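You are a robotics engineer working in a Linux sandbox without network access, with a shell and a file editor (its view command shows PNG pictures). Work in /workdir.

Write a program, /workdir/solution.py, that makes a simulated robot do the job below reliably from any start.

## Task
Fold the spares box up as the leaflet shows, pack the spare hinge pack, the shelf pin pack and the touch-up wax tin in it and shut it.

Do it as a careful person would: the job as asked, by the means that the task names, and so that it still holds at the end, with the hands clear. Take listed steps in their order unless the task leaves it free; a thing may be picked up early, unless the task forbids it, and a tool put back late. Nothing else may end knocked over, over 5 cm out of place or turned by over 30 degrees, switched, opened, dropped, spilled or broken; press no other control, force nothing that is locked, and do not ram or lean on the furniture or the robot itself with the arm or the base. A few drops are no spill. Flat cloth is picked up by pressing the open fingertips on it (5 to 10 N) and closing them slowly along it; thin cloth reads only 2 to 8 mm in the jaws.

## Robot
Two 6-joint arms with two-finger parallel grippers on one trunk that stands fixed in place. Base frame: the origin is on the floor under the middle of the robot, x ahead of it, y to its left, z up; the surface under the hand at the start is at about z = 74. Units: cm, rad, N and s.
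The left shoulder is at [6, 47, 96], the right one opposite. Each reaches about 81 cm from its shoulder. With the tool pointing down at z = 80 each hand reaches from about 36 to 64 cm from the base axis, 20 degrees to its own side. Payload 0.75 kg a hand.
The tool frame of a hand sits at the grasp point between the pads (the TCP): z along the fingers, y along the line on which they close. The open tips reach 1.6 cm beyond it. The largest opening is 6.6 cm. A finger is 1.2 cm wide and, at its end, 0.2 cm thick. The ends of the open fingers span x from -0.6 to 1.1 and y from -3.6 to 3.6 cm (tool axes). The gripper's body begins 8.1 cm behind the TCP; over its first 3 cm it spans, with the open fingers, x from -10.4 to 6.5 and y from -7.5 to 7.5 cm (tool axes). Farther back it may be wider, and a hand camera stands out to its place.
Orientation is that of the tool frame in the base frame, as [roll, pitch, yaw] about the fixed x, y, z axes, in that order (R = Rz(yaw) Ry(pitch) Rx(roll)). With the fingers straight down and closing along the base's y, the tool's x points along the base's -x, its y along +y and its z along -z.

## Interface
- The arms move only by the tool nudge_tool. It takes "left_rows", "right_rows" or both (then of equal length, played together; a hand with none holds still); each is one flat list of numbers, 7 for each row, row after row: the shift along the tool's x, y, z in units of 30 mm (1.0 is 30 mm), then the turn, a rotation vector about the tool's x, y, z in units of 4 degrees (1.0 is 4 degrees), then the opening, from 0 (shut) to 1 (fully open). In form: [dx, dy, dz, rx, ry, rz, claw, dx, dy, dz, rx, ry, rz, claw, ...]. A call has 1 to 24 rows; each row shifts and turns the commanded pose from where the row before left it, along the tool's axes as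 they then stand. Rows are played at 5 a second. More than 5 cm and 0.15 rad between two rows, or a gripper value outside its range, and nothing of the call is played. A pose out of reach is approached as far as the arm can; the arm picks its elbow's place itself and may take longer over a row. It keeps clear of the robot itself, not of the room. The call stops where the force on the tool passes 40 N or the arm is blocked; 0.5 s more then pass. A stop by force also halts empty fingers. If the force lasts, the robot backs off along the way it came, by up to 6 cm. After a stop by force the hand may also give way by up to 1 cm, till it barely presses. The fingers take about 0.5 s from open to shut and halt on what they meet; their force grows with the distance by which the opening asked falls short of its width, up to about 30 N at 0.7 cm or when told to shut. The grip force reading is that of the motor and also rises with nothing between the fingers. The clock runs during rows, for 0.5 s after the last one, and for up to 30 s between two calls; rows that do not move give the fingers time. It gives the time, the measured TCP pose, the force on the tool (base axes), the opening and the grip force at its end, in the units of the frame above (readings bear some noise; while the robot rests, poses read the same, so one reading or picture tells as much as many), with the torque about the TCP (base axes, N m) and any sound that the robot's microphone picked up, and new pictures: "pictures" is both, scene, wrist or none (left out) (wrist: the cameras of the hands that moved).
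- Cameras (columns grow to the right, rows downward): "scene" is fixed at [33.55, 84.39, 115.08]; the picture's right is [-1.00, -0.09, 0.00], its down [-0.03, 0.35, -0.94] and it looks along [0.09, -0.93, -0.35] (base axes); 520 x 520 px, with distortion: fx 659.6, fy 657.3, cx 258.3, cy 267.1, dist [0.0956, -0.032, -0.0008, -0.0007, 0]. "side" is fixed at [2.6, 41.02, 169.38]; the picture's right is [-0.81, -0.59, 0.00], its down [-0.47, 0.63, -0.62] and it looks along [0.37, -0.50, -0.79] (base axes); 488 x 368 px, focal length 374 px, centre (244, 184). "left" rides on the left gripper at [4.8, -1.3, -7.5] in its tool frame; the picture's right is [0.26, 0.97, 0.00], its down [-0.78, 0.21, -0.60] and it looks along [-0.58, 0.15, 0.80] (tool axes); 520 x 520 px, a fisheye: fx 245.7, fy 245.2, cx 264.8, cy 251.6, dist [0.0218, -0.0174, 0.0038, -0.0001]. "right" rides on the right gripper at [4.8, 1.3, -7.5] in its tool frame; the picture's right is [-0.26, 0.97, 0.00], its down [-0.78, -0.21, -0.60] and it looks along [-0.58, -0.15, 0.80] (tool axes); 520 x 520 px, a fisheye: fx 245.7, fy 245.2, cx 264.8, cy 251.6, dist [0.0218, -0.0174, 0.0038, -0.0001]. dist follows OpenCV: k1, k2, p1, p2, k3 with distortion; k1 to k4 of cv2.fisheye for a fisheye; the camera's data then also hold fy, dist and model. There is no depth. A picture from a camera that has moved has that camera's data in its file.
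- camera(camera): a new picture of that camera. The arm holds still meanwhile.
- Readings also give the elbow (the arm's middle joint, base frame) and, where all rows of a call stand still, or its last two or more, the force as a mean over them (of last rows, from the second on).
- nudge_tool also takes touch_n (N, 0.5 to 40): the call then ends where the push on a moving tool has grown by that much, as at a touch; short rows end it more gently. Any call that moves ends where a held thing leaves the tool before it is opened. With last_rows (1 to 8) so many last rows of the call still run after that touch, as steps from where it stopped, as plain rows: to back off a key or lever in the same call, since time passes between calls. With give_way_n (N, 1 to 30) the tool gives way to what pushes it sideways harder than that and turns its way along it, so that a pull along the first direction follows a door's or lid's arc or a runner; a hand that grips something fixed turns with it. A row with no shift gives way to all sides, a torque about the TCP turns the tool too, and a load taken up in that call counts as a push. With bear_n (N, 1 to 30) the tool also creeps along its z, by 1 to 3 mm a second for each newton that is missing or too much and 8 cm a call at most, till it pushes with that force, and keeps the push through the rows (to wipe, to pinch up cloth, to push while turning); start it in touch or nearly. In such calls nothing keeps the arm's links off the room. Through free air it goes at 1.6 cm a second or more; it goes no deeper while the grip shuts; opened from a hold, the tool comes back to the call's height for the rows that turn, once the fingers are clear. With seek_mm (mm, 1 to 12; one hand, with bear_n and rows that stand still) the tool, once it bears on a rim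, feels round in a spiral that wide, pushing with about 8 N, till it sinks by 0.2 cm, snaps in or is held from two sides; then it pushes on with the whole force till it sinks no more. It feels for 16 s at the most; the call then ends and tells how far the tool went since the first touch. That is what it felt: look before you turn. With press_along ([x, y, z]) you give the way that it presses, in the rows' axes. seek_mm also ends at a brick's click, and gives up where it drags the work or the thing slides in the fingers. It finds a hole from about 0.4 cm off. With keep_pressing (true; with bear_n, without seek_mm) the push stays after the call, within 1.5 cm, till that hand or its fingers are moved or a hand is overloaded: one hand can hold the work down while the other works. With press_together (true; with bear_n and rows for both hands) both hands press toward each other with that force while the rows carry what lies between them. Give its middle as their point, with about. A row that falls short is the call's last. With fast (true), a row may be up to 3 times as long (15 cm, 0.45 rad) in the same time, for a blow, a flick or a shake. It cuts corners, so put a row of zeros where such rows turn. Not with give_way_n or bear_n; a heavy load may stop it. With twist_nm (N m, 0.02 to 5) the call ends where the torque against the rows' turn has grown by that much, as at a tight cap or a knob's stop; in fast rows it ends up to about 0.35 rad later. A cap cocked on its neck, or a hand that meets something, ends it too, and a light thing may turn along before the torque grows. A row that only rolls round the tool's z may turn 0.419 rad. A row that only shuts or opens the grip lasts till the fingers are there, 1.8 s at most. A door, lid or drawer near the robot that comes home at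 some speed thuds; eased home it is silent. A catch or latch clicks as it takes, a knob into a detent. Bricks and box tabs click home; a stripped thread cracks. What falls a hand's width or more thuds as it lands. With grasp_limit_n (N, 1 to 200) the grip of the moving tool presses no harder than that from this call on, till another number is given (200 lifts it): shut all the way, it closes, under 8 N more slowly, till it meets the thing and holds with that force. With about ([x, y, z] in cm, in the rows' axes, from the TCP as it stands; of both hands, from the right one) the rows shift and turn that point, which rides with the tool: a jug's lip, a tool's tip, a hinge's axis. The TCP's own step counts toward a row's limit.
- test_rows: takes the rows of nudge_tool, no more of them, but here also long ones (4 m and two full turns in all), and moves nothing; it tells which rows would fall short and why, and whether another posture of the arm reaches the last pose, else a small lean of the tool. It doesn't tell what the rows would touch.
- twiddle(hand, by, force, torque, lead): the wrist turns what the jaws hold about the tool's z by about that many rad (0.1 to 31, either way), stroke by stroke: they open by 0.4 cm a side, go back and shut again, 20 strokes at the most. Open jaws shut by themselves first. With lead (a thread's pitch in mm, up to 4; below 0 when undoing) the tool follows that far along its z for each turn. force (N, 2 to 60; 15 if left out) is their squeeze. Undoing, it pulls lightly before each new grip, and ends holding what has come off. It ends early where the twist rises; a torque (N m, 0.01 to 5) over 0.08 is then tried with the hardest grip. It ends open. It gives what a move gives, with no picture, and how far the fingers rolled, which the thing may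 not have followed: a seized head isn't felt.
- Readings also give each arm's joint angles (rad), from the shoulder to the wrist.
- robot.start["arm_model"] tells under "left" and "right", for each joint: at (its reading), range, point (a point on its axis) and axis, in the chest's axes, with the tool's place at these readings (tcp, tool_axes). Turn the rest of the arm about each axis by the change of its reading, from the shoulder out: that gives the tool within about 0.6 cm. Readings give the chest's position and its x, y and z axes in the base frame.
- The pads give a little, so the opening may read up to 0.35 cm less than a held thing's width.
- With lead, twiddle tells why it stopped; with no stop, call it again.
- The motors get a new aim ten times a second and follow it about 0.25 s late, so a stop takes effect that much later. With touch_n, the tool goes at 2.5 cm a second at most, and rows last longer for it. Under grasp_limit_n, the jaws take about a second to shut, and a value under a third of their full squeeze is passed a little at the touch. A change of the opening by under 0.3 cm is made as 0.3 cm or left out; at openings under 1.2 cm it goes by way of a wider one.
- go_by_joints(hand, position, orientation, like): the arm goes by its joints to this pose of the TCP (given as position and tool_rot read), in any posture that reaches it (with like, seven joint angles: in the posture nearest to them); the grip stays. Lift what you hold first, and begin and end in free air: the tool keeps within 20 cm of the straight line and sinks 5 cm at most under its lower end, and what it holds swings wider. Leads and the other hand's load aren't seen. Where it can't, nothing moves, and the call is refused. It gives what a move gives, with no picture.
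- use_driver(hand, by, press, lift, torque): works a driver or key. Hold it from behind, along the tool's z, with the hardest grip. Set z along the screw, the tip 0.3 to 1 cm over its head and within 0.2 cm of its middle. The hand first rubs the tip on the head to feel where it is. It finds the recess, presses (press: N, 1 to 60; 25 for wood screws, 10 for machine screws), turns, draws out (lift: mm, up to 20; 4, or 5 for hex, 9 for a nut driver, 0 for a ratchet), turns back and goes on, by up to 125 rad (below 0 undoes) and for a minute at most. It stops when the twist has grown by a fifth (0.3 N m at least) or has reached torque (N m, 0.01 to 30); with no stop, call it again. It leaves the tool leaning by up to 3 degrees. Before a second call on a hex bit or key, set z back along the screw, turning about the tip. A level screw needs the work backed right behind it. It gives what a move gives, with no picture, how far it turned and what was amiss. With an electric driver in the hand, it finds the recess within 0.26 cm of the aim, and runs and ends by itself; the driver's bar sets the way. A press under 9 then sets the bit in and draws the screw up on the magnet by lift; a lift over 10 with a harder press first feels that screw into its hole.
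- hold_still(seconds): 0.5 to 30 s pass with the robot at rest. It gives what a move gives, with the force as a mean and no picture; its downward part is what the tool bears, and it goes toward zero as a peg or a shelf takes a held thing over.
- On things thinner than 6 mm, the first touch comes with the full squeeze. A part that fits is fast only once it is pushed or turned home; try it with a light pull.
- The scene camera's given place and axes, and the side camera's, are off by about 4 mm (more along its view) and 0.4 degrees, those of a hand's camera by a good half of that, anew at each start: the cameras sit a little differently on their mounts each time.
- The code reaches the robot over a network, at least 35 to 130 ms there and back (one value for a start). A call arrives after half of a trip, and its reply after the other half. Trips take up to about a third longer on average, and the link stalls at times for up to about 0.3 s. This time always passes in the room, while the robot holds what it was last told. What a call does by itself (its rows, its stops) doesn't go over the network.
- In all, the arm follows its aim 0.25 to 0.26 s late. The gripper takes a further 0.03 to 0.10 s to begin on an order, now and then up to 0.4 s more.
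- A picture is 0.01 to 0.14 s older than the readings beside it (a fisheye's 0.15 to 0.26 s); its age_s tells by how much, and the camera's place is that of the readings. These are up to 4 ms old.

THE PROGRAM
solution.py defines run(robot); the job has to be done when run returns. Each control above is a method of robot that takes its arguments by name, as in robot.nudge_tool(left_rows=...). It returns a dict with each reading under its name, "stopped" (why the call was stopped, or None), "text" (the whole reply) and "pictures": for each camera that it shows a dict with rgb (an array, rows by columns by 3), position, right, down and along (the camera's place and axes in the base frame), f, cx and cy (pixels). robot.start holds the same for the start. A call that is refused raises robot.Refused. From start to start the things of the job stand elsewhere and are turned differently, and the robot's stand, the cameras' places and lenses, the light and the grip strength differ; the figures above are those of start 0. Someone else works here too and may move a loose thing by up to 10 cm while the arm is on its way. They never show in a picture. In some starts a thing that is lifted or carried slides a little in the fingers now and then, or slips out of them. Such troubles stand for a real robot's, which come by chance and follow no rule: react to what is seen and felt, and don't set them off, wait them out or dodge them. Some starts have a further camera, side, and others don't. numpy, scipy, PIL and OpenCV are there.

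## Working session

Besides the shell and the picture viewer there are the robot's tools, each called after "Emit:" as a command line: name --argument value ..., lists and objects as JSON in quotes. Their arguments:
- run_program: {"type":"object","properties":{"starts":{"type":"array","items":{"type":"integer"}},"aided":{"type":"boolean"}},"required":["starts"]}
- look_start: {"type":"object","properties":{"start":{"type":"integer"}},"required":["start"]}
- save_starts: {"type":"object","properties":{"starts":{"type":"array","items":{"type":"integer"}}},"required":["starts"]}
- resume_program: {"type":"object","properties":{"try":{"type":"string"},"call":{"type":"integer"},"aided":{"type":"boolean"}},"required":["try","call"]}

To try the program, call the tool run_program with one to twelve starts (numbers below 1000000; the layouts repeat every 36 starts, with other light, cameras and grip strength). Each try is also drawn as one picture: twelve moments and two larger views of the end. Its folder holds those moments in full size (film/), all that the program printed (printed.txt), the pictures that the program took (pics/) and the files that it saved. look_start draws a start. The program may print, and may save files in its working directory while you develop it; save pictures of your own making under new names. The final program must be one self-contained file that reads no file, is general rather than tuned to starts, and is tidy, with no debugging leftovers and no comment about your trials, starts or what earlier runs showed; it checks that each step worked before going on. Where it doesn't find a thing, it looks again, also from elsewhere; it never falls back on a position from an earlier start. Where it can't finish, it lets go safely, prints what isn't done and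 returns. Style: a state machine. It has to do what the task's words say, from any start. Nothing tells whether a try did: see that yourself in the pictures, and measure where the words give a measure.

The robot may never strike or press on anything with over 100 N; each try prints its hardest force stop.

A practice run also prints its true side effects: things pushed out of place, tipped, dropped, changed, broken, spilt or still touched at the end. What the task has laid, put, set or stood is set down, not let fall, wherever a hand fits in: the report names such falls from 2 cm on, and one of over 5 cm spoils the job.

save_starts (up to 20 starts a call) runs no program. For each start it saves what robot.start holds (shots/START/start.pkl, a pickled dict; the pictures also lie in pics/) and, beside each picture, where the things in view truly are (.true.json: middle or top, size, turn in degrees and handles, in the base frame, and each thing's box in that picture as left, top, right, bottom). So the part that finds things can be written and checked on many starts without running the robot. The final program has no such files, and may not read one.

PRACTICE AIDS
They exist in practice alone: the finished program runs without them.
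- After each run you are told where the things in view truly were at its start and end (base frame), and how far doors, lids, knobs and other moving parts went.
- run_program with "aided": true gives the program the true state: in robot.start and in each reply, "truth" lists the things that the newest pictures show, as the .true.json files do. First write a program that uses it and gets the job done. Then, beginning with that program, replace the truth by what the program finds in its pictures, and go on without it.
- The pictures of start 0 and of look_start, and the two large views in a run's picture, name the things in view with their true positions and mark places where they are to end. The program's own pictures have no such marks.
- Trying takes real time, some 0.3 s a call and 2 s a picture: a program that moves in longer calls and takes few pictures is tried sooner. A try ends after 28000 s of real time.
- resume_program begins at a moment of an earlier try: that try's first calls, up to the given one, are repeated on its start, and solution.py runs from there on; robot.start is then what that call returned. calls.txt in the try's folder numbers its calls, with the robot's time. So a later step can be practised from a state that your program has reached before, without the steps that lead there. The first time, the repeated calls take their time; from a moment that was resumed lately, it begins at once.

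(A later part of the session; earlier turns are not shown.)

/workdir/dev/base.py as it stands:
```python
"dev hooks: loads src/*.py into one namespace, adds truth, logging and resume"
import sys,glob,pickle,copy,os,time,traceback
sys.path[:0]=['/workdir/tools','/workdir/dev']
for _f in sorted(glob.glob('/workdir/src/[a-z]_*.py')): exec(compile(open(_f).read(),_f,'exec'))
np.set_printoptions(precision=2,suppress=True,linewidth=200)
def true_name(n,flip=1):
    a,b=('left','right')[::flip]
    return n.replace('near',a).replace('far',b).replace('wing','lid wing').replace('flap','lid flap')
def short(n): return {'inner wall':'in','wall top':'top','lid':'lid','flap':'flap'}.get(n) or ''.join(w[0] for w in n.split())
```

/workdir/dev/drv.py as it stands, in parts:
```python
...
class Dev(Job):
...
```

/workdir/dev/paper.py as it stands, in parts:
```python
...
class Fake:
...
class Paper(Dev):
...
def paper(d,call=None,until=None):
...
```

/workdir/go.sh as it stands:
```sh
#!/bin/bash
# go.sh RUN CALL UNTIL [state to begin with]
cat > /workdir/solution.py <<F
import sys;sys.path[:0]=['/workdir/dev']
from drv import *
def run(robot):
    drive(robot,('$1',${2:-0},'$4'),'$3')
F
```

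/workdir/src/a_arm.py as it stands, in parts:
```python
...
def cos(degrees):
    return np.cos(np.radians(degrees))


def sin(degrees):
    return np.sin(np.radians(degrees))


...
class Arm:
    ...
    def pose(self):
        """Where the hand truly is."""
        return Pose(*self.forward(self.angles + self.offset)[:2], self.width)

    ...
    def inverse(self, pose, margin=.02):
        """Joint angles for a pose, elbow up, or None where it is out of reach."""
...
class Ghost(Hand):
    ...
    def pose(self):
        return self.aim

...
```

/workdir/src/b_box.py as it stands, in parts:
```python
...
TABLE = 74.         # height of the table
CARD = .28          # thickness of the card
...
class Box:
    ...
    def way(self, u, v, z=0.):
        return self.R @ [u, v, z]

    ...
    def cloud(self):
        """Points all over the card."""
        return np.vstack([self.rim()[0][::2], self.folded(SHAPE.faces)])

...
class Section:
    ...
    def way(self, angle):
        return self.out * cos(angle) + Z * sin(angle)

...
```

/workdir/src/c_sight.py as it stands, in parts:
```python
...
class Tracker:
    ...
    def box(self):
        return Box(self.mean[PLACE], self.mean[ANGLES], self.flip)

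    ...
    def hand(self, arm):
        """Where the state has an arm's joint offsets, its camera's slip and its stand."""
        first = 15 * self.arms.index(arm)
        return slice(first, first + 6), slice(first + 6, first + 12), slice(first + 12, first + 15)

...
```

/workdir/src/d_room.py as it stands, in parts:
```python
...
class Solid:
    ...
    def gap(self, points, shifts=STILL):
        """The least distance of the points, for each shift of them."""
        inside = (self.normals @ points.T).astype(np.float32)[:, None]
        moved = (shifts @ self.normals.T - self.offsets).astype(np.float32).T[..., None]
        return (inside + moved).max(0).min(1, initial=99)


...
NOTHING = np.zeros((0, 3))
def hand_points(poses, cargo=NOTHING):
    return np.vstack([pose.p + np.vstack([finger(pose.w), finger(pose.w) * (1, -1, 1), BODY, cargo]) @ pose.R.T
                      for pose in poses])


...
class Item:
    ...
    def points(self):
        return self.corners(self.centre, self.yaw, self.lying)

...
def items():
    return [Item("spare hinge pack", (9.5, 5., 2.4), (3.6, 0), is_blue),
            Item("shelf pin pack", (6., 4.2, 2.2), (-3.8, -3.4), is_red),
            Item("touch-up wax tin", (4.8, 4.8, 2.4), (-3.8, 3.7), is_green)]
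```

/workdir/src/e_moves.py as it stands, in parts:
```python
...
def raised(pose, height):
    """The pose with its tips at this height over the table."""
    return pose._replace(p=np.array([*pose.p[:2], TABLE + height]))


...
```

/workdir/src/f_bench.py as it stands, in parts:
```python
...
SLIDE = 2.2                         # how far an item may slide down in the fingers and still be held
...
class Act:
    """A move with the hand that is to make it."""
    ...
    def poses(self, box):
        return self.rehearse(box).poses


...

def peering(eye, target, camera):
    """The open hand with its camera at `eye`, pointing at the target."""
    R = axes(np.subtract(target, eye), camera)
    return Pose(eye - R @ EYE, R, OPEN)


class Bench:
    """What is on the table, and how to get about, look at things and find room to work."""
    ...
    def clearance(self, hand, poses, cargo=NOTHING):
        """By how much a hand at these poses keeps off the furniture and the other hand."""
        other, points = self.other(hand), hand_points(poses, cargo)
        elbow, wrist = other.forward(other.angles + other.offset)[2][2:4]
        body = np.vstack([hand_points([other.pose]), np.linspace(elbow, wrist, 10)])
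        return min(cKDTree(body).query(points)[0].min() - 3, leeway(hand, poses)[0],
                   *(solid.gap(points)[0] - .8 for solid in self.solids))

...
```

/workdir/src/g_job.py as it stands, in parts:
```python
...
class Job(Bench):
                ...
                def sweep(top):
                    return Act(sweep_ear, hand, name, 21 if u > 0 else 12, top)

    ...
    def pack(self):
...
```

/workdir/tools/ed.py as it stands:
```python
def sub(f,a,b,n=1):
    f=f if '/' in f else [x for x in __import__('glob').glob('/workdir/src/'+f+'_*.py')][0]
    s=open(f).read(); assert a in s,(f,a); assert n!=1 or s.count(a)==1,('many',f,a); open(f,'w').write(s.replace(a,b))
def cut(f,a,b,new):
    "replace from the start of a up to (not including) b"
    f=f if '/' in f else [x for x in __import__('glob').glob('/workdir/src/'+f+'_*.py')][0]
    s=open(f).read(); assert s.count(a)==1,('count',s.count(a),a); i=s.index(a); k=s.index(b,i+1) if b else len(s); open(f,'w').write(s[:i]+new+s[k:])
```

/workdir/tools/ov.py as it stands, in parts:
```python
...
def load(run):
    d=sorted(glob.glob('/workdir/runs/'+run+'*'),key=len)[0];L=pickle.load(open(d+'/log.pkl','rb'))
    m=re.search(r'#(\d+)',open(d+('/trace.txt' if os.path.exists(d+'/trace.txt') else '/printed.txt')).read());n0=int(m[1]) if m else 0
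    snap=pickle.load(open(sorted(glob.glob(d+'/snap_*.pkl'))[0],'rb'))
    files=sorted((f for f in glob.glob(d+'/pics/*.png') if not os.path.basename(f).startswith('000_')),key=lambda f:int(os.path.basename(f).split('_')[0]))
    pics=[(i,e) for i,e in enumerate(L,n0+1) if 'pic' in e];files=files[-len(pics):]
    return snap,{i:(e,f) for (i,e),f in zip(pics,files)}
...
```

```bash
cd /workdir && sed -n '/== pack/,$p' runs/109_start132/trace.txt | head -40; cat > tools/route132.py <<'E'
import sys;sys.path[:0]=['/workdir/dev']
sys.argv=sys.argv[:1]
import paper
from paper import *
old=Bench.route
def route(self,hand,goal,item=None,cargo=NOTHING):
    try: return old(self,hand,goal,item,cargo)
    except Fault:
        start, relief, headroom = hand.aim, self.relief(item), 1.2 + SLIDE * bool(item)
        print('start',start.p.round(1),start.R[:,2].round(2),hand.inverse(start).round(2),'goal',goal.p.round(1),hand.inverse(goal).round(2),'clear0',self.clearance(hand,[start],cargo))
        ways = [[start, goal]]
        for x, z in ((34, 0), (28, 0), (34, 90), (28, 98)):
            stops = [pose._replace(p=np.array([x, pose.p[1], max(z, start.p[2], goal.p[2])])) for pose in (start, goal)]
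            ways += [[start, stops[0], stops[1], goal],[start, stops[0], stops[0]._replace(R=goal.R), goal],[start, stops[1]._replace(R=start.R), stops[1], goal]]
        for stops in ways:
            try: path = [start] + [pose for a, b in zip(stops, stops[1:]) for pose in hand.sweep(a, b)]
            except Fault as e: print('  sweep',e);continue
            clouds = [hand_points([pose], cargo) for pose in path]
            heights = maximum_filter1d([pose.p[2] + (relief(cloud) + headroom - cloud[:, 2]).max() for pose, cloud in zip(path, clouds)], 3)
            path = [raised(pose, max(height, pose.p[2]) - TABLE) for pose, height in zip(path, heights)]
            print('  unreach',[(k,p.p.round(1)) for k,p in enumerate(path) if hand.inverse(p) is None][:3],'clear %.1f'%self.clearance(hand,path[1:],cargo))
        raise
Bench.route=route
paper.paper('109_start132',779,'lift_lid')
E
python3 tools/route132.py
```

```text
== pack #779 t=1610 fw=91/90? top=78/81 in=100/98 bw=-0/5 flap=65/64 ns=90/90 nW=92/93 nfe=90/90? nbe=86/86 fs=90/89 fW=95/95 ffe=90/90? fbe=88/87 @37.2,-7.5,-8 e0.4,0.1,0
#783   sight hinge 0.05 [0.28 0.06] 1 
#786   look r 1p q0.76  @37.1,-7.6,-8 e0.3,0.0,-0
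#790   sight hinge 0.05 [0.29 0.02] 0 
#802 FAULT no free way for the right hand to [41. -8. 75.] ['pack:315', 'stow:303', 'carry:474', 'route:131']
== recover #802 t=1654 fw=90/90 top=78/81 in=100/98 bw=2/5? flap=64/64 ns=89/90? nW=92/93 nfe=90/90 nbe=86/86? fs=90/89 fW=95/95? ffe=90/90 fbe=87/87 @37.1,-7.6,-8 e0.3,0.0,-0
#809   look l 1p q0.83  @37.0,-7.8,-8 e0.2,-0.2,0
== pack #809 t=1669 fw=91/90? top=77/81 in=100/98 bw=4/5 flap=64/64 ns=90/90 nW=92/93 nfe=90/90? nbe=85/86 fs=89/89 fW=96/95 ffe=90/90? fbe=87/87 @37.0,-7.8,-8 e0.2,-0.2,0
#813   sight hinge 0.05 [ 0.28 -0.  ] 1 
#816   look r 1p q0.88  @37.0,-7.7,-8 e0.2,-0.1,0
#823   sight hinge 0.05 [ 0.31 -0.03] 0 
#836 FAULT no free way for the right hand to [41. -8. 75.] ['pack:315', 'stow:303', 'carry:474', 'route:131']
== recover #836 t=1729 fw=91/90 top=77/81 in=100/98 bw=5/5? flap=64/64 ns=90/90? nW=92/93 nfe=90/90 nbe=85/86? fs=89/89 fW=95/95? ffe=90/90 fbe=87/87 @37.0,-7.7,-8 e0.2,-0.1,0
#843   look l 1p q0.85  @37.0,-7.8,-8 e0.2,-0.2,0
== pack #843 t=1744 fw=91/90? top=76/81 in=100/98 bw=6/5 flap=63/64 ns=91/90 nW=94/93 nfe=90/90? nbe=85/86 fs=89/89 fW=95/95 ffe=90/90? fbe=87/87 @37.0,-7.8,-8 e0.2,-0.2,0
#847   sight hinge 0.05 [0.31 0.08] 0 
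#850   look r 1p q0.88  @37.0,-7.7,-8 e0.2,-0.1,0
#857   sight hinge 0.05 [0.3  0.05] -1 
#867 FAULT no free way for the right hand to [41. -8. 75.] ['pack:315', 'stow:303', 'carry:474', 'route:131']
== recover #867 t=1804 fw=91/90 top=76/81 in=100/98 bw=6/5? flap=62/64 ns=90/90? nW=94/93 nfe=90/90 nbe=85/86? fs=89/89 fW=95/95? ffe=90/90 fbe=87/87 @37.0,-7.7,-8 e0.2,-0.1,0
#874   look l 1p q0.86  @37.0,-7.7,-8 e0.2,-0.1,0
== pack #874 t=1818 fw=91/90? top=76/81 in=100/98 bw=7/5 flap=62/64 ns=90/90 nW=94/93 nfe=90/90? nbe=85/86 fs=89/89 fW=95/95 ffe=90/90? fbe=87/87 @37.0,-7.7,-8 e0.2,-0.1,0
#878   sight hinge 0.05 [0.34 0.03] 0 
#881   look r 1p q0.87  @37.0,-7.7,-8 e0.2,-0.1,0
#888   sight hinge 0.05 [0.33 0.03] -1 
#903 FAULT no free way for the right hand to [41. -8. 75.] ['pack:315', 'stow:303', 'carry:474', 'route:131']
== recover #903 t=1883 fw=91/90 top=76/81 in=100/98 bw=7/5? flap=62/64 ns=90/90? nW=94/93 nfe=90/90 nbe=85/86? fs=89/89 fW=95/95? ffe=90/90 fbe=87/87 @37.0,-7.7,-8 e0.2,-0.1,0
#910   look l 1p q0.85  @37.0,-7.7,-8 e0.2,-0.1,0
== pack #910 t=1898 fw=91/90? top=75/81 in=100/98 bw=7/5 flap=61/64 ns=91/90 nW=95/93 nfe=90/90? nbe=85/86 fs=89/89 fW=95/95 ffe=90/90? fbe=87/87 @37.0,-7.7,-8 e0.2,-0.1,0
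#914   sight hinge 0.04 [0.36 0.09] 0 
#917   look r 1p q0.87  @37.0,-7.7,-8 e0.2,-0.1,0
#924   sight hinge 0.06 [0.34 0.05] 0 
#934 FAULT no free way for the right hand to [41. -8. 75.] ['pack:315', 'stow:303', 'carry:474', 'route:131']
== recover #934 t=1957 fw=91/90 top=75/81 in=100/98 bw=7/5? flap=61/64 ns=90/90? nW=94/93 nfe=90/90 nbe=86/86? fs=89/89 fW=95/95? ffe=90/90 fbe=87/87 @37.0,-7.7,-8 e0.2,-0.1,0
#941   look l 1p q0.85  @37.0,-7.7,-8 e0.2,-0.1,0
== pack #941 t=1972 fw=91/90? top=74/81 in=100/98 bw=8/5 flap=61/64 ns=91/90 nW=95/93 nfe=90/90? nbe=85/86 fs=89/89 fW=95/95 ffe=90/90? fbe=87/87 @37.0,-7.7,-8 e0.2,-0.1,0
#945   sight hinge 0.04 [0.28 0.08] 1 
#948   look r 1p q0.87  @37.0,-7.7,-8 e0.2,-0.1,0
#948 FAULT no free way for the right hand to [ 60. -30.  84.] ['pack:315', 'stow:301', '__enter__:141', 'in_hand:493', 'pick:448', 'approach:435', 'travel:136', 'route:131']
== recover #948 t=1988 fw=91/90 top=74/81 in=100/98 bw=8/5 flap=61/64? ns=90/90 nW=94/93? nfe=90/90 nbe=86/86 fs=89/89 fW=95/95? ffe=90/90 fbe=87/87 @37.0,-7.7,-8 e0.2,-0.1,0Traceback (most recent call last):
  File "/workdir/tools/route132.py", line 24, in <module>
    paper.paper('109_start132',779,'lift_lid')
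    ^^^^^^^^^^^
AttributeError: 'function' object has no attribute 'paper'
```

View /workdir/runs/109_start132/film.png

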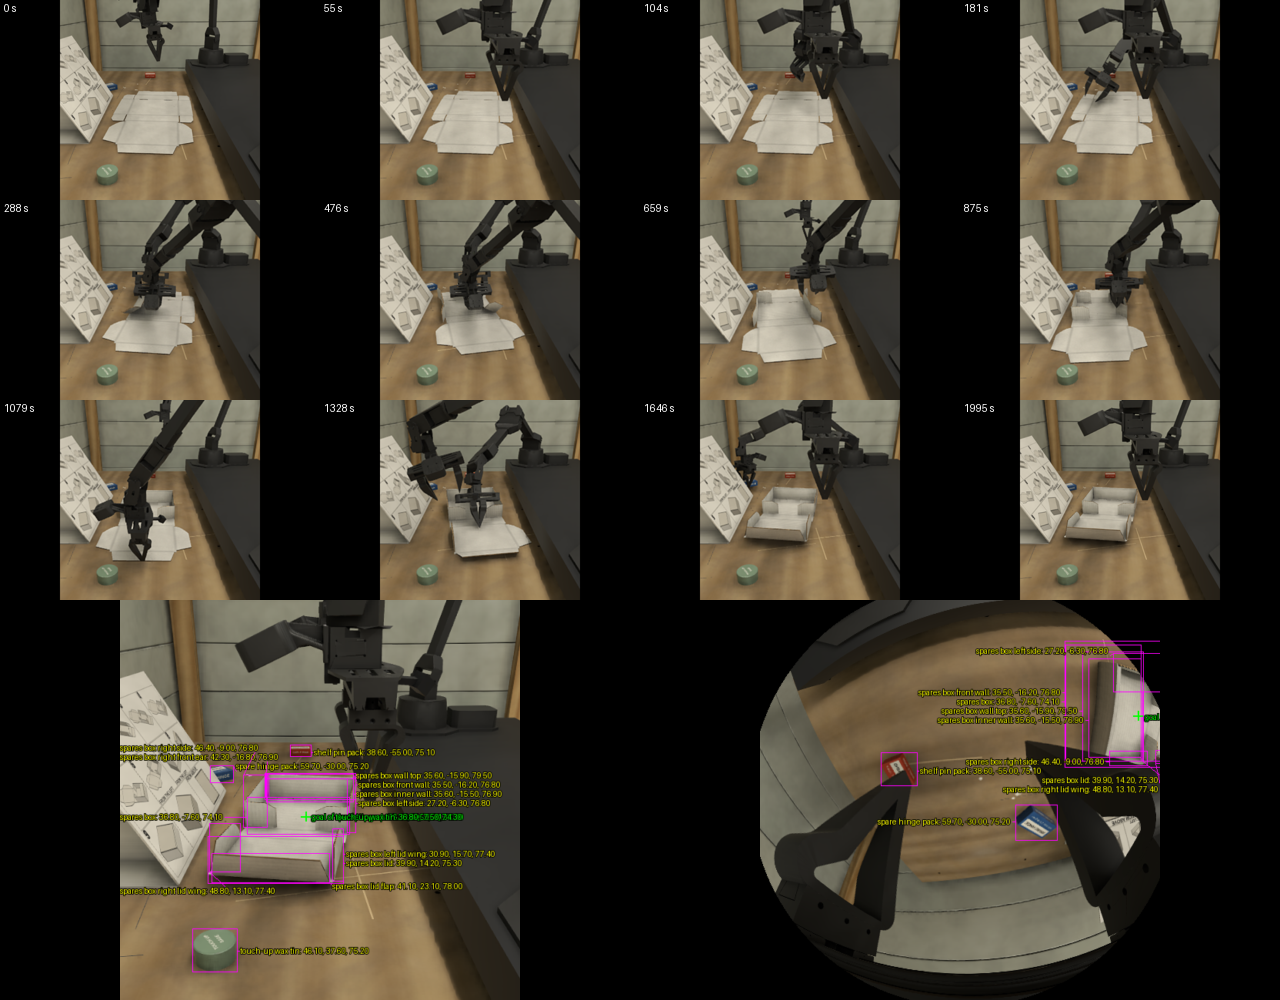

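```bash
cd /workdir && sed -i 's/^paper.paper(/paper(/' tools/route132.py && python3 tools/route132.py
```

```text
109_start132/snap_0779_pack.pkl [37.2 -7.5 -7.9]
   end #74 t=155 pics 131 cpu 2 [37.2 -7.5 -7.9]
```

```bash
cd /workdir && cat > tools/route132.py <<'E'
import sys;sys.path[:0]=['/workdir/dev']
from drv import *
def explain(self,hand,goal,item=None,cargo=NOTHING):
        start, relief, headroom = hand.aim, self.relief(item), 1.2 + SLIDE * bool(item)
        print('start',start.p.round(1),start.R[:,2].round(2),hand.inverse(start).round(2),'goal',goal.p.round(1),hand.inverse(goal).round(2),'clear0',self.clearance(hand,[start],cargo))
        ways = [[start, goal]]
        for x, z in ((34, 0), (28, 0), (34, 90), (28, 98)):
            stops = [pose._replace(p=np.array([x, pose.p[1], max(z, start.p[2], goal.p[2])])) for pose in (start, goal)]
            ways += [[start, stops[0], stops[1], goal],[start, stops[0], stops[0]._replace(R=goal.R), goal],[start, stops[1]._replace(R=start.R), stops[1], goal]]
        for stops in ways:
            try: path = [start] + [pose for a, b in zip(stops, stops[1:]) for pose in hand.sweep(a, b)]
            except Fault as e: print('  sweep',e);continue
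            clouds = [hand_points([pose], cargo) for pose in path]
            heights = maximum_filter1d([pose.p[2] + (relief(cloud) + headroom - cloud[:, 2]).max() for pose, cloud in zip(path, clouds)], 3)
            path = [raised(pose, max(height, pose.p[2]) - TABLE) for pose, height in zip(path, heights)]
            print('  unreach',[(k,p.p.round(1)) for k,p in enumerate(path) if hand.inverse(p) is None][:3],'clear %.1f'%self.clearance(hand,path[1:],cargo), [round(s.gap(hand_points(path[1:],cargo))[0],1) for s in self.solids])
d='/workdir/runs/109_start132'
j=Dev.__new__(Dev);j.__dict__.update(pickle.load(open(d+'/snap_0809_pack.pkl','rb')))
L=pickle.load(open(d+'/log.pkl','rb'))
for k in range(786,803):
    e=L[k-1];a=e['arms']['right'];print(k,e['kind'],a['aim'].p.round(1),round(a['aim'].w,1),a['pose'].p.round(1))
j=Dev.__new__(Dev);j.__dict__.update(pickle.load(open(d+'/snap_0779_pack.pkl','rb')))
def at(k):
    for h in j.rig.hands:
        a=L[k-1]['arms'][h.name]
        for n,v in a.items():
            if n not in('q','pose'): setattr(h,n,v)
        h.angles=a['q'];h.width=a['pose'].w
if __name__=='__main__':
    at(int(sys.argv[1]));hand=j.rig.hands[1];item=j.items[0];item.centre=hand.aim.p*(1,1,0)+TABLE*Z;item.yaw=np.degrees(np.arctan2(hand.aim.R[1,0],hand.aim.R[0,0]))
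    berth = Act(reach_berth, hand, *item.berth, (0, -1 if hand is j.hand(-1) else 1));goal = berth.poses(j.box)[-1];goal=goal._replace(p=hand.aim.p[2] * Z + goal.p * (1, 1, 0) + CARD * Z, w=0)
    explain(j,hand,goal,item,(item.points()-hand.aim.p)@hand.aim.R)
E
python3 tools/route132.py 795
```

```text
Traceback (most recent call last):
  File "/workdir/tools/route132.py", line 21, in <module>
    e=L[k-1];a=e['arms']['right'];print(k,e['kind'],a['aim'].p.round(1),round(a['aim'].w,1),a['pose'].p.round(1))
               ~^^^^^^^^
KeyError: 'arms'
```

```bash
cd /workdir && sed -i "s/    e=L\[k-1\];a=e\['arms'\]\['right'\];print/    e=L[k-1]\n    if 'arms' not in e: continue\n    a=e['arms']['right'];print/" tools/route132.py && python3 tools/route132.py 795
```

```text
787 nudge_tool [ 34.  -29.   91.5] 6.6 [ 34.1 -28.9  91.2]
788 nudge_tool [ 59.6 -30.1  83.6] 6.6 [ 59.5 -30.4  83. ]
789 nudge_tool [ 59.6 -30.1  83.6] 6.6 [ 59.6 -30.4  83.1]
791 nudge_tool [ 59.6 -30.2  78. ] 6.6 [ 59.5 -30.5  77.3]
792 nudge_tool [ 59.6 -30.2  78. ] 6.6 [ 59.6 -30.   77.4]
793 nudge_tool [ 59.6 -30.2  78. ] 6.6 [ 59.6 -30.   77.3]
795 nudge_tool [ 59.6 -30.2  74.6] 6.6 [ 59.5 -30.   74.1]
796 nudge_tool [ 59.6 -30.2  74.6] 0.0 [ 59.6 -30.1  74.1]
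797 nudge_tool [ 59.6 -30.2  76.8] 0.0 [ 59.4 -30.5  76. ]
798 nudge_tool [ 59.6 -30.2  76.8] 0.0 [ 59.6 -30.   76.1]
799 nudge_tool [ 59.6 -30.2  76.8] 0.0 [ 59.6 -30.   76. ]
800 nudge_tool [ 59.6 -30.2  74.6] 0.0 [ 59.5 -30.1  74.1]
801 nudge_tool [ 59.6 -30.2  74.6] 6.0 [ 59.4 -29.9  74.1]
802 nudge_tool [ 59.6 -30.2  82.6] 6.0 [ 59.6 -30.5  81.7]
start [ 59.6 -30.2  74.6] [-0. -0. -1.] [0.31 1.   0.95 0.   1.19 2.75] goal [40.7 -8.  74.9] [ 0.85  0.85  1.24  0.    1.05 -0.59] clear0 0.65207595
  unreach [] clear -2.4 [np.float32(16.0), np.float32(-1.6)]
  sweep the right hand can't reach [ 34.  -30.2  74.9]
  sweep the right hand can't reach [ 34.  -30.2  74.9]
  unreach [] clear -1.6 [np.float32(9.4), np.float32(-0.8)]
  sweep the right hand can't reach [ 28.  -30.2  74.9]
  sweep the right hand can't reach [ 28.  -30.2  74.9]
  unreach [] clear -1.0 [np.float32(5.6), np.float32(-0.2)]
  sweep the right hand can't reach [ 34.  -30.2  90. ]
  sweep the right hand can't reach [ 34.  -30.2  90. ]
  unreach [] clear -1.6 [np.float32(11.5), np.float32(-0.8)]
  sweep the right hand can't reach [ 28.  -30.2  98. ]
  sweep the right hand can't reach [ 28.  -30.2  98. ]
  unreach [] clear -0.9 [np.float32(10.2), np.float32(-0.1)]
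```

```bash
cd /workdir && nproc && ls -d runs/10[59]_* runs/098_* | wc -l && ls runs/*/snap_*_pack.pkl | wc -l && cat > tools/fuzz_pack.py <<'E'
"paper runs of the packing with the items moved and turned. fuzz_pack.py SEED COUNT"
import sys;sys.path[:0]=['/workdir/dev']
a=sys.argv[1:];sys.argv=sys.argv[:1]
import paper as P
from paper import *
import io,contextlib
from multiprocessing import Pool
snaps=[sorted(glob.glob(d+'/snap_*_pack.pkl'))[0] for d in sorted(glob.glob('/workdir/runs/098_*')+glob.glob('/workdir/runs/105_*')+glob.glob('/workdir/runs/109_*')) if glob.glob(d+'/snap_*_pack.pkl')]
def one(seed):
    rng=np.random.default_rng(seed);f=snaps[seed%len(snaps)]
    j=P.JOB=Paper.__new__(Paper);j.__dict__.update(pickle.load(open(f,'rb')));j.rig.robot=Fake();j.doing=''
    card=cKDTree(j.box.cloud())
    for it in j.items:
        c0=it.centre.copy()
        for _ in range(50):
            r=rng.uniform(0,MOVE);t=rng.uniform(0,360);it.centre=c0+r*np.array([cos(t),sin(t),0]);it.yaw=rng.uniform(-180,180)
            if card.query(it.points())[0].min()>2 and j.edge.gap(it.points())[0]>0 and j.solids[1].gap(it.points())[0]>2 and all(o is it or np.linalg.norm(o.centre-it.centre)>9 for o in j.items): break
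        else: it.centre=c0
    where={it.name.split()[-2]:(it.centre[:2].round().tolist(),round(it.yaw)) for it in j.items}
    out=io.StringIO();res='ok'
    with contextlib.redirect_stdout(out):
        try: j.pack()
        except (Fault,ValueError) as e: res=f'{e} {[x.name for x in traceback.extract_tb(e.__traceback__)[1:] if x.name not in("__enter__","pack")]}'
    warn=[l for l in out.getvalue().splitlines() if '!!' in l]
    nxt=[it for it in j.items if it not in j.packed]
    return seed,f.split('/')[3],res,where[nxt[0].name.split()[-2]] if nxt else '',warn
MOVE=float(a[2]) if len(a)>2 else 10
if __name__=='__main__':
    bad=0
    with Pool(int(os.environ.get('NP',4))) as p:
        for r in p.imap(one,range(int(a[0]),int(a[0])+int(a[1]))):
            if r[2]!='ok' or r[4]: bad+=r[2]!='ok';print(*r)
    print('bad',bad,'of',a[1])
E
time OMP_NUM_THREADS=1 python3 tools/fuzz_pack.py 0 140 6 | cut -c1-220
```

```text
2
36
88
123 105_start118 can't reach the spare hinge pack ['stow', 'grasps'] ([72.0, -34.0], -101) []
bad 1 of 140
real	2m36.615s
user	5m5.018s
sys	0m0.743s
```

```bash
cd /workdir && PYTHONPATH=tools python3 - <<'E'
from ed import *
sub('f','''        for x, z in ((34, 0), (28, 0), (34, 90), (28, 98)):
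            stops = [pose._replace(p=np.array([x, pose.p[1], max(z, start.p[2], goal.p[2])]))
                     for pose in (start, goal)]
''','''        for radial, (x, z) in itertools.product((False, True), ((34, 0), (28, 0), (34, 90), (28, 98))):
            stops = [drawn_in(pose, pose.p - hand.shoulder if radial else X, x, max(z, start.p[2], goal.p[2]))
                     for pose in (start, goal)]
''')
sub('f','''def peering(eye''','''def drawn_in(pose, way, x, z):
    """The pose shifted along a way to this x, and to this height."""
    return raised(pose._replace(p=pose.p + way * (x - pose.p[0]) / max(way[0], 1)), z - TABLE)


def peering(eye''')
E
cat > /tmp/t.py <<'E'
import sys;sys.path[:0]=['/workdir/tools'];sys.argv=sys.argv[:1]
from route132 import *
at(795);hand=j.rig.hands[1];item=j.items[0];item.centre=hand.aim.p*(1,1,0)+TABLE*Z;item.yaw=np.degrees(np.arctan2(hand.aim.R[1,0],hand.aim.R[0,0]))
berth = Act(reach_berth, hand, *item.berth, (0, -1 if hand is j.hand(-1) else 1));goal = berth.poses(j.box)[-1];goal=goal._replace(p=hand.aim.p[2] * Z + goal.p * (1, 1, 0) + CARD * Z, w=0)
cargo=(item.points()-hand.aim.p)@hand.aim.R
p=j.route(hand,goal,item,cargo);print(len(p),j.clearance(hand,p[1:],cargo),[q.p.round().tolist() for q in p[::6]])
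E
python3 /tmp/t.py | tail -1; ./go.sh 109_start132 779 lift_lid
```

```text
68 1.8494923 [[60.0, -30.0, 78.0], [51.0, -33.0, 78.0], [43.0, -36.0, 78.0], [34.0, -38.0, 78.0], [34.0, -35.0, 78.0], [34.0, -32.0, 78.0], [34.0, -29.0, 78.0], [34.0, -25.0, 78.0], [34.0, -22.0, 84.0], [34.0, -19.0, 84.0], [34.0, -16.0, 84.0], [40.0, -9.0, 84.0]]
```

Emit:
resume_program --try "109_start132" --call 779 --aided true

```text
start 132: the program ran to its end; ended at 1774 s after 80 calls; force stops 0; side effects: none; picture: runs/116_start132/film.png
truly, at the start (base frame, cm): spares box middle [35.6, -7.6, 74.1], turned -4.0 degrees; spare hinge pack middle [59.3, -30.2, 75.2], turned -140.0 degrees; spares box inside top [35.6, -7.4, 74.3], turned -4.0 degrees; shelf pin pack middle [38.6, -55.0, 75.1], turned 3.0 degrees; touch-up wax tin middle [46.1, 37.6, 75.2], turned -54.0 degrees; spares box back wall middle [36.3, 3.7, 74.1], turned to -0.0 degrees (shut 90.0, open 0.0); spares box left back ear middle [24.1, 4.5, 74.1], turned to 0.0 degrees (shut 90.0, open 0.0); spares box lid middle [37.0, 14.5, 74.1], turned to 0.0 degrees (shut 90.0, open 0.0); spares box right back ear middle [48.6, 2.9, 74.1], turned to 0.0 degrees (shut 90.0, open 0.0); spares box left lid wing middle [25.8, 15.6, 74.1], turned to 0.0 degrees (shut 90.0, open 0.0); spares box left side middle [23.3, -6.8, 74.1], turned to 0.0 degrees (shut 90.0, open 0.0); spares box right lid wing middle [48.3, 14.1, 74.1], turned to 0.0 degrees (shut 90.0, open 0.0); spares box right side middle [47.9, -8.4, 74.1], turned to 0.0 degrees (shut 90.0, open 0.0); spares box lid flap middle [37.7, 24.8, 74.1], turned to 0.0 degrees (shut 90.0, open 0.0); spares box front wall middle [34.9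, -18.9, 74.1], turned to -0.0 degrees (shut 90.0, open 0.0); box leaflet middle [64.0, 0.5, 87.3], turned -90.0 degrees
truly, at the end (base frame, cm): spares box middle [37.0, -7.6, 74.1], turned -8.0 degrees; spare hinge pack middle [40.5, -8.2, 75.5], turned 82.0 degrees; spares box inside top [37.0, -7.4, 74.3], turned -8.0 degrees; shelf pin pack middle [32.7, -10.3, 75.4], turned 83.0 degrees; touch-up wax tin middle [33.7, -3.3, 75.5], turned -128.0 degrees; spares box right back ear middle [44.9, -0.2, 76.9], turned to 87.1 degrees (shut 90.0, open 0.0); spares box back wall middle [38.5, 3.6, 74.4], turned to 5.6 degrees (shut 90.0, open 0.0); spares box right side middle [46.6, -9.0, 76.8], turned to 88.8 degrees (shut 90.0, open 0.0); spares box left back ear middle [31.5, 1.8, 76.8], turned to 85.6 degrees (shut 90.0, open 0.0); spares box right lid wing middle [49.0, 13.2, 77.3], turned to 95.2 degrees (shut 90.0, open 0.0); spares box lid middle [40.0, 14.3, 75.3], turned to -1.3 degrees (shut 90.0, open 0.0); box leaflet middle [64.0, 0.5, 87.3], turned -90.0 degrees; spares box wall top middle [35.8, -15.9, 79.5], turned to 81.4 degrees (shut 90.0, open 0.0); spares box left side middle [27.4, -6.3, 76.8], turned to 89.8 degrees (shut 90.0, open 0.0); spares box left lid wing middle [31.1, 15.7, 77.3], turned to 93.4 degrees (shut 90.0, open 0.0); spares box right front ear middle [42.5, -16.8, 76.9], turned to 89.6 degrees (shut 90.0, open 0.0)
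truly, parts that move: spares box back wall turns from 90 (shut) to 0 (open) degrees: -0 at the start, -0.8 to 86.4 on the way, 5.6 at the end; spares box left back ear turns from 90 (shut) to 0 (open) degrees: 0 at the start, -50.3 to 144.9 on the way, 85.6 at the end; spares box lid turns from 90 (shut) to 0 (open) degrees: 0 at the start, -1.5 to 8.9 on the way, -1.3 at the end; spares box right back ear turns from 90 (shut) to 0 (open) degrees: 0 at the start, -27.9 to 147 on the way, 87.1 at the end; spares box left lid wing turns from 90 (shut) to 0 (open) degrees: 0 at the start, 0 to 156 on the way, 93.4 at the end; spares box left side turns from 90 (shut) to 0 (open) degrees: 0 at the start, 0 to 152.3 on the way, 89.8 at the end; spares box right lid wing turns from 90 (shut) to 0 (open) degrees: 0 at the start, 0 to 159.2 on the way, 95.2 at the end; spares box right side turns from 90 (shut) to 0 (open) degrees: 0 at the start, 0 to 146.6 on the way, 88.8 at the end
== pack #779 t=1610 top=78/81 in=100/98 bw=-0/5 flap=65/64 ns=90/90 nW=92/93 nbe=86/86 fs=90/89 fW=95/95 fbe=88/87 @37.2,-7.5,-8 e0.4,0.1,0
#783   sight hinge 0.06 [0.25 0.01] 1 
#786   look r 1p q0.75  @37.1,-7.5,-8 e0.3,0.1,-0
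#790   sight hinge 0.06 [0.3  0.03] 0 
#809   look r 1p q0.85  @37.3,-7.6,-8 e0.3,0.0,0
#809   sight hinge 0.04 [0.38 0.06] 0 
#812   sight pin 0.07 [0.27 0.04] 0 
#817   look r 1p q0.86  @37.3,-7.6,-8 e0.3,0.0,0
#820   sight pin 0.04 [0.29 0.03] 0 
#834   look r 1p q0.85  @37.3,-7.6,-8 e0.3,0.0,0
#834   sight pin 0.06 [ 0.22 -0.03] 0 
#834   sight hinge 0.05 [0.38 0.07] 0 
#838   sight wax 0.05 [ 0.06 -0.09] 61 
#841   look l 1p q0.82  @37.2,-7.7,-8 e0.2,-0.1,0
#844   sight wax 0.05 [ 0.14 -0.11] 60 
#859   look l 1p q0.73  @37.2,-7.7,-8 e0.2,-0.1,0
#859   sight pin 0.05 [ 0.07 -0.4 ] 1 
#859   sight wax 0.06 [ 0.1  -0.25] -15 
#859   sight hinge 0.04 [ 0.28 -0.36] -1 
END fw=91/90? top=76/81 in=100/98? bw=5/6 flap=63/64? ns=90/90 nW=93/93 nfe=90/90? nbe=86/86 fs=89/89 fW=95/95 ffe=90/90 fbe=87/87 @37.2,-7.7,-8 e0.2,-0.1,0 859 131
END 859 131 gap 175
```

```bash
cd /workdir && cat tools/inner.py && python3 tools/inner.py 2>&1 | tail -60 | cut -c1-200
```

```text
"python3 tools/inner.py RUN... : how far the inner wall was bent before the front wall"
import sys;sys.path[:0]=['/workdir/dev']
from drv import *
for d in sorted(sum((glob.glob('/workdir/runs/'+a+'*') for a in sys.argv[1:]),[])):
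    if not os.path.exists(d+'/log.pkl'): continue
    L=pickle.load(open(d+'/log.pkl','rb'));txt=open(d+'/trace.txt').read();n0=int(re.search(r'#(\d+)',txt)[1])
    out=[]
    for m in re.finditer(r'#(\d+) prise . inner wall',txt):
        a=int(m[1])-n0;b=[int(x)-n0 for x in re.findall(r'#(\d+)',txt[m.end():])][0]
        b=min(b,a+22)
        v=[(e['T']['inner wall']['now'],e['T']['wall top']['now']) for e in L[a:b] if 'T' in e and 'inner wall' in e['T']]
        out.append('%.0f/%.0f>%.0f/%.0f'%(*max(v),*v[-1]))
    m=re.search(r'#(\d+) break_wall_top',txt)
    if m:
        a=int(m[1])-n0;v=[[e['T'][n]['now'] for n in WALL] for e in L[a+1:a+14]];k=np.argmax([x[1] for x in v])
        out.append('pre %.0f/%.0f/%.0f crack %.0f/%.0f/%.0f'%(*v[0],*v[k]))
    print(d[14:].replace('_start','/'),' '.join(out))
```

```bash
cd /workdir && sed -n '/^class Tracker/,$p' src/c_sight.py
```

```text
class Tracker:
    """A Kalman filter on the arms' joint offsets, their cameras' seats and the box's state."""

    def __init__(self, arms):
        self.arms = list(arms)
        self.flip = 1
        self.mean = np.zeros(53)
        hand = [.01, .008, .008, .04, .04, .04] + [.17] * 3 + [.003] * 3 + [.3, .15, .12]
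        self.spread = np.diag(np.square(hand * 2 + [9, 9, 30] + [.2] * 14 + [0] * 6))

    @property
    def box(self):
        return Box(self.mean[PLACE], self.mean[ANGLES], self.flip)

    def likely_boxes(self):
        """The box with its very doubtful creases at angles all over their likely range."""
        doubts = np.sqrt(np.diag(self.spread)[ANGLES])
        doubts[doubts <= 8] = 0
        return [Box(self.mean[PLACE], self.mean[ANGLES] + k * doubts, self.flip)
                for k in ((-2, -1, 0, 1, 2) if doubts.any() else (0,))]

    def hand(self, arm):
        """Where the state has an arm's joint offsets, its camera's slip and its stand."""
        first = 15 * self.arms.index(arm)
        return slice(first, first + 6), slice(first + 6, first + 12), slice(first + 12, first + 15)

    def forget(self, where, doubt):
        index = np.arange(len(self.mean))[where]
        self.spread[index] = self.spread[:, index] = 0
        self.spread[index, index] = np.square(doubt)

    def expect(self, name, angle, doubt):
        """Notes that a crease has been worked, and about where it should have come to rest."""
        index = ANGLES.start + CREASES.index(name)
        self.mean[index] = angle
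        self.forget([index], doubt)

    def loosen(self, place, angles):
        """Allows for the box having shifted, and for these creases having moved by so much."""
        more = np.zeros(len(self.mean))
        more[PLACE] = place, place, 4 * place
        more[ANGLES] = [angles.get(name, .1 + .8 * (abs(angle) > 1.5)) for name, angle in self.box.angles.items()]
        self.spread += np.diag(more ** 2)

    def doubt(self, name):
        index = ANGLES.start + CREASES.index(name)
        return np.sqrt(self.spread[index, index])

    def adopt(self, mean, spread):
        self.mean, self.spread = mean, spread
        for arm in self.arms:
            arm.offset, _, arm.stand = (mean[part].copy() for part in self.hand(arm))

    def touch(self, arm, height):
        """Learns from the fingertips being at a known height."""
        tip, _, pivots, hinges = arm.forward(arm.angles + arm.offset)
        slope = np.zeros(len(self.mean))
        joints, _, stand = self.hand(arm)
        slope[joints], slope[stand] = np.cross(hinges, tip - pivots)[:, 2], Z
        gain = self.spread @ slope / (slope @ self.spread @ slope + .04 ** 2)
        self.adopt(self.mean + gain * (height - tip[2]), self.spread - np.outer(gain, slope @ self.spread))

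    def stage(self, view, state):
        """Puts the camera where this state has it, and gives the state's box."""
        joints, slip, stand = self.hand(view.arm)
        view.locate(state[joints], state[slip] + state[JITTER], state[stand])
        return Box(state[PLACE], state[ANGLES], self.flip)

    def place_camera(self, view):
        """Puts the camera of any picture where the present state has it."""
        view.locate(*(self.mean[part] for part in self.hand(view.arm)))

    def slopes(self, view, box, edges):
        """How many pixels each edge point moves out for each unit of the state."""
        def about(pivots, hinges):
            return np.einsum("nj,nkj->nk", edges.pull, np.cross(hinges, edges.points[:, None] - pivots))

        joints, slip, stand = self.hand(view.arm)
        result = np.zeros((len(edges.points), len(self.mean)))
        result[:, joints], result[:, stand] = -about(view.pivots, view.hinges), -edges.pull
        result[:, slip] = result[:, JITTER] = -np.hstack([edges.pull @ view.tool, about(view.eye, view.tool.T)])
        result[:, PLACE] = np.hstack([edges.pull[:, :2], np.radians(about(box.origin, Z))])
        pivots = np.einsum("kij,kj->ki", box.turns, [p.crease for p in PANELS.values()]) + box.shifts
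        outs = np.einsum("kij,kj->ki", box.turns, [p.out for p in PANELS.values()])
        swings = about(pivots, np.cross(outs, box.turns[:, :, 2])) * MOVES[:, edges.panel].T
        result[:, ANGLES] = np.radians(swings[:, 1:])
        return result

    def refine(self, view, state, reaches, trusted):
        """Fits the state to the edges of the trusted panels."""
        prior = np.linalg.inv(self.spread)
        for reach in reaches:
            box = self.stage(view, state)
            edges = visible_edges(view, box, trusted[SHAPE.panel])
            found, clear = match_edges(view, edges, reach)
            slopes, step = self.slopes(view, box, edges), np.zeros(len(state))
            for scale in np.maximum(reach / np.arange(1.5, 5), .9):
                miss = (found - slopes @ step) / scale
                weights = clear ** 2 * np.where(edges.cut, .3, .1) / (scale * (1 + miss ** 2)) ** 2
                sureness = prior + slopes.T @ (weights[:, None] * slopes)
                step = np.linalg.solve(sureness, slopes.T @ (weights * found) - prior @ (state - self.mean))
            state = state + step
        return state, np.linalg.inv(sureness)

    def scan(self, view, state, names, trusted):
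        """Tries one crease at all its likely angles, or two together more coarsely."""
        index = [ANGLES.start + CREASES.index(name) for name in names]
        doubts, grids, coarse = np.array([self.doubt(name) for name in names]), [], 1.7 ** (len(names) - 1)
        for name, mean, doubt in zip(names, self.mean[index], doubts):
            reach, most = (3 * doubt, 100) if name in ("back wall", "lid") else (max(2.5 * doubt, 48), 150)
            angles = np.arange(mean - reach, mean + reach, coarse * (1.3 if name == "lid" else 2.5))
            grids.append(angles[(angles > (-50 if "ear" in name else -8)) & (angles < most)])
        faces = SHAPE.faces[(MOVES[NAMES.index(names[0])] & trusted)[SHAPE.label(SHAPE.faces)]]

        def score(angles):
            state[index] = angles
            box = self.stage(view, state)
            _, fits, weights = agreement(view, box, trusted[SHAPE.panel], 2.5 * coarse)
            return ((fits - .35) @ weights - 1.5 * view.off_card(box.folded(faces)).sum()
                    - 3 * np.log1p(((angles - self.mean[index]) / doubts) ** 2 / 3).sum())

        state[index] = max(itertools.product(*grids), key=score)

    def search(self, view, reach, twist):
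        """The state with the box where its outline fits best, within so many cm and degrees."""
        state = self.mean.copy()
        box = self.stage(view, state)
        points, outs, _ = box.rim()
        around = (points + 1.6 * outs)[SHAPE.cut][::3]
        around = around[np.isinf(box.hits(view.eye, around).max(0))]
        points = np.vstack([box.folded(SHAPE.faces[::3]), around]) - box.origin
        signs = np.where(np.arange(len(points)) < len(points) - len(around), 1, -1.5)
        image = cv2.GaussianBlur(view.whiteness, (0, 0), 2)
        steps = np.linspace(-reach, reach, 2 * min(int(reach), 13) + 1)
        places = box.origin + np.array([(x, y, 0) for x in steps for y in steps])
        best = -np.inf
        for yaw in np.arange(-twist, twist + .1, 4.):
            pixels = view.project(places[:, None] + points @ spin(Z, yaw).T)
            scores = view.read(image, pixels, order=0) @ signs
            if scores.max() > best:
                best, state[PLACE] = scores.max(), [*places[scores.argmax(), :2], box.place[2] + yaw]
        return state

    def fit(self, view, state, reaches):
        """Fits the state to a picture: first the panels that are well known, then the others."""
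        def placed():
            return np.array([not set(lineage(name)) & set(doubtful) for name in NAMES])

        doubtful = [name for name in CREASES if self.doubt(name) >= UNSURE]
        state, spread = self.refine(view, state, reaches, placed())
        while doubtful:
            names = [doubtful.pop(0)]
            if PARTNERS.get(names[0]) in doubtful:
                names.append(doubtful.pop(doubtful.index(PARTNERS[names[0]])))
            self.scan(view, state, names, placed())
            state, spread = self.refine(view, state, (3,), placed())
        state, spread = self.refine(view, state, (4, 3, 2.5), placed())
        box = self.stage(view, state)
        panels, fits, weights = agreement(view, box)
        support, expected = (np.bincount(panels, values, len(NAMES)) for values in (fits * weights, weights))
        seen = {name for group in (np.eye(len(NAMES)), MOVES)
                for name, good in zip(NAMES, group @ support > np.maximum(3, group @ expected / 2)) if good}
        surprise = (state - self.mean) @ np.linalg.solve(self.spread, state - self.mean)
        lid = box.folded(SHAPE.faces[SHAPE.label(SHAPE.faces) == NAMES.index("lid")])
        quality = (support.sum() / (expected.sum() + 10) - max(0, surprise - 60) / 300
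                   - max(0, 2 * view.off_card(lid).mean() - .1))
        return Fit(quality, support.sum(), state, spread, seen)

    def adopt_fit(self, view, fit):
        """Takes the fit over, but for the doubtful creases that the picture doesn't show."""
        guesses = [(name, angle, self.doubt(name)) for name, angle in self.box.angles.items()]
        self.adopt(fit.state, fit.spread)
        self.stage(view, fit.state)
        for name, angle, doubt in guesses:
            if doubt >= UNSURE and name not in fit.seen:
                self.expect(name, angle, doubt)
            elif doubt >= UNSURE and self.doubt(name) >= SURE:
                self.expect(name, self.box[name], max(UNSURE, self.doubt(name)))

    def see(self, view, reach=0):
        """Takes in a picture; with a reach (cm), the box is looked for that far off if need be."""
        self.mean[JITTER] = 0
        self.forget(JITTER, [.06] * 3 + [.002] * 3)
        fit = self.fit(view, self.mean.copy(), (14, 9, 6, 4))
        if fit.quality < .7 and reach:
            loose = copy.copy(self)
            loose.spread = self.spread.copy()
            loose.forget(PLACE, [9, 9, 30])
            found = self.search(view, reach, 44)
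            near, far = (tracker.fit(view, found.copy(), (20, 14, 9, 6, 4)) for tracker in (self, loose))
            far = far._replace(quality=(far.quality - .04) * (far.support > 50))
            fit = max(fit, near, far, key=lambda f: f.quality)
        self.quality = fit.quality
        if fit.quality > .55:
            self.adopt_fit(view, fit)
        return fit.quality > .55

    def worth(self, view, names):
        """How much a picture from an imagined view would tell of the box's place and these creases."""
        box = self.stage(view, self.mean)
        edges = visible_edges(view, box)
        wanted = [*range(PLACE.start, PLACE.stop), *(ANGLES.start + CREASES.index(n) for n in names)]
        slopes = self.slopes(view, box, edges)[edges.cut][:, wanted] * ([.1, .1, .5] + [1.5] * len(names))
        doubts = np.diag(np.linalg.inv(.05 * slopes.T @ slopes + .02 * np.eye(len(wanted))))
        return -np.log(doubts + .1).sum() + np.log(1 + edges.cut.sum())
```

```bash
cd /workdir && python3 tools/inner.py 084 092 098 105 109 2>&1 | cut -c1-120; for d in runs/109_start139 ; do sed -n '/== crease_inner/,/== ears/p' $d/trace.txt | cut -c1-200; done; grep -h -A3 "== ears" runs/10[59]*/trace.txt | grep "== ears" | grep -o "in=[^ ]*" | tr '\n' ' '
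```

```text
084/37 40/18>17/5 pre 35/8/17 crack 16/105/21
084/43 0/0>0/0 pre 35/5/21 crack 14/105/24
084/47 
084/55 46/12>20/2 pre 36/5/20 crack 13/107/23
084/62 51/11>22/2 pre 35/3/23 crack 14/105/25
084/69 50/9>22/1 pre 35/3/22 crack 12/107/25
092/49 48/13>22/2 pre 34/5/22 crack 12/105/27
092/51 50/10>22/0 pre 37/3/22 crack 14/105/25
092/54 0/-0>0/-0 79/6>38/2 pre 35/4/33 crack 11/96/38
092/59 45/13>20/3 pre 34/6/20 crack 14/104/25
092/60 48/11>21/2 pre 37/5/22 crack 7/113/20
098/100 19/3>19/3 pre 35/5/18 crack 15/106/22
098/101 49/12>21/2 pre 35/4/22 crack 13/106/25
098/102 54/10>24/1 pre 37/3/25 crack 11/111/22
098/103 49/10>21/1 pre 34/4/22 crack 9/107/27
098/104 44/15>19/3 pre 35/6/19 crack 14/105/24
098/105 50/10>22/1 pre 36/4/22 crack 15/104/24
098/106 51/10>22/0 pre 37/3/23 crack 90/36/20
098/107 53/9>22/0 pre 35/3/24 crack 11/107/26
098/96 46/15>20/4 pre 36/7/20 crack 13/111/16
098/97 44/14>20/3 pre 37/6/20 crack 10/113/19
098/98 48/11>21/2 pre 35/5/21 crack 15/105/24
098/99 47/13>20/3 pre 34/6/21 crack 12/106/26
105/108 48/11>21/2 pre 36/4/21 crack 12/107/25
105/109 22/35>7/10 23/51>8/23 pre 31/23/9 crack 17/111/11
105/110 50/11>22/1 pre 37/4/22 crack 13/105/25
105/111 19/36>5/11 33/40>13/14 pre 33/18/13 crack 16/102/22
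105/112 41/19>18/4 74/11>36/4 pre 34/7/31 crack 12/95/39
105/113 48/11>21/3 pre 35/5/21 crack 10/108/26
105/114 42/17>18/4 72/10>34/4 pre 32/8/32 crack 13/100/31
105/115 49/10>22/1 pre 35/4/22 crack 14/103/28
105/116 47/11>20/1 76/6>36/2 pre 35/4/33 crack 13/95/37
105/117 41/18>18/4 pre 34/8/18 crack 14/106/23
105/118 53/10>23/1 pre 35/2/24 crack 12/105/27
105/119 50/10>22/1 pre 36/4/22 crack 11/106/27
109/132 46/13>20/4 pre 36/6/20 crack 12/106/24
109/133 49/10>22/1 pre 34/3/22 crack 11/107/25
109/134 49/9>21/1 pre 35/4/22 crack 12/106/24
109/135 49/10>22/1 pre 35/4/22 crack 14/101/28
109/136 2/3>-1/7 24/38>8/12 pre 34/17/8 crack 15/109/15
109/137 47/11>20/1 73/7>35/1 pre 36/3/31 crack 12/97/36
109/138 48/10>21/1 pre 35/4/21 crack 13/104/26
109/139 52/8>22/0 93/7>47/2 pre 33/1/37 crack 22/29/64
109/140 34/23>14/6 64/16>30/6 pre 33/10/29 crack 13/100/32
109/141 0/-0>0/-0 pre 37/4/22 crack 12/106/25
109/142 48/12>21/2 pre 34/5/21 crack 11/107/25
109/143 52/8>22/0 pre 36/3/23 crack 11/103/29
== crease_inner_wall #237 t=492 ns=90/89 nfe=-25/-25 nbe=-24/-25 fs=88/88 ffe=-14/-14 fbe=-30/-14 @34.5,-10.7,4 e-0.7,0.6,1
#237 prise r inner wall
#256 prise r inner wall
== ears #274 t=555 top=0/2 in=47/47 ns=90/89 nfe=-25/-25 nbe=-24/-25 fs=89/87 ffe=-14/-13 fbe=-30/-13 @34.6,-9.0,4 e-0.7,0.6,0
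in=18/21 in=30/8 in=18/22 in=24/13 in=37/36 in=19/21 in=34/34 in=18/22 in=35/36 in=18/18 in=20/23 in=18/22 in=20/20 in=18/22 in=17/21 in=17/22 in=23/8? in=33/35 in=17/21 in=47/47 in=32/30 in=18/22 in=18/21 in=18/22 
```

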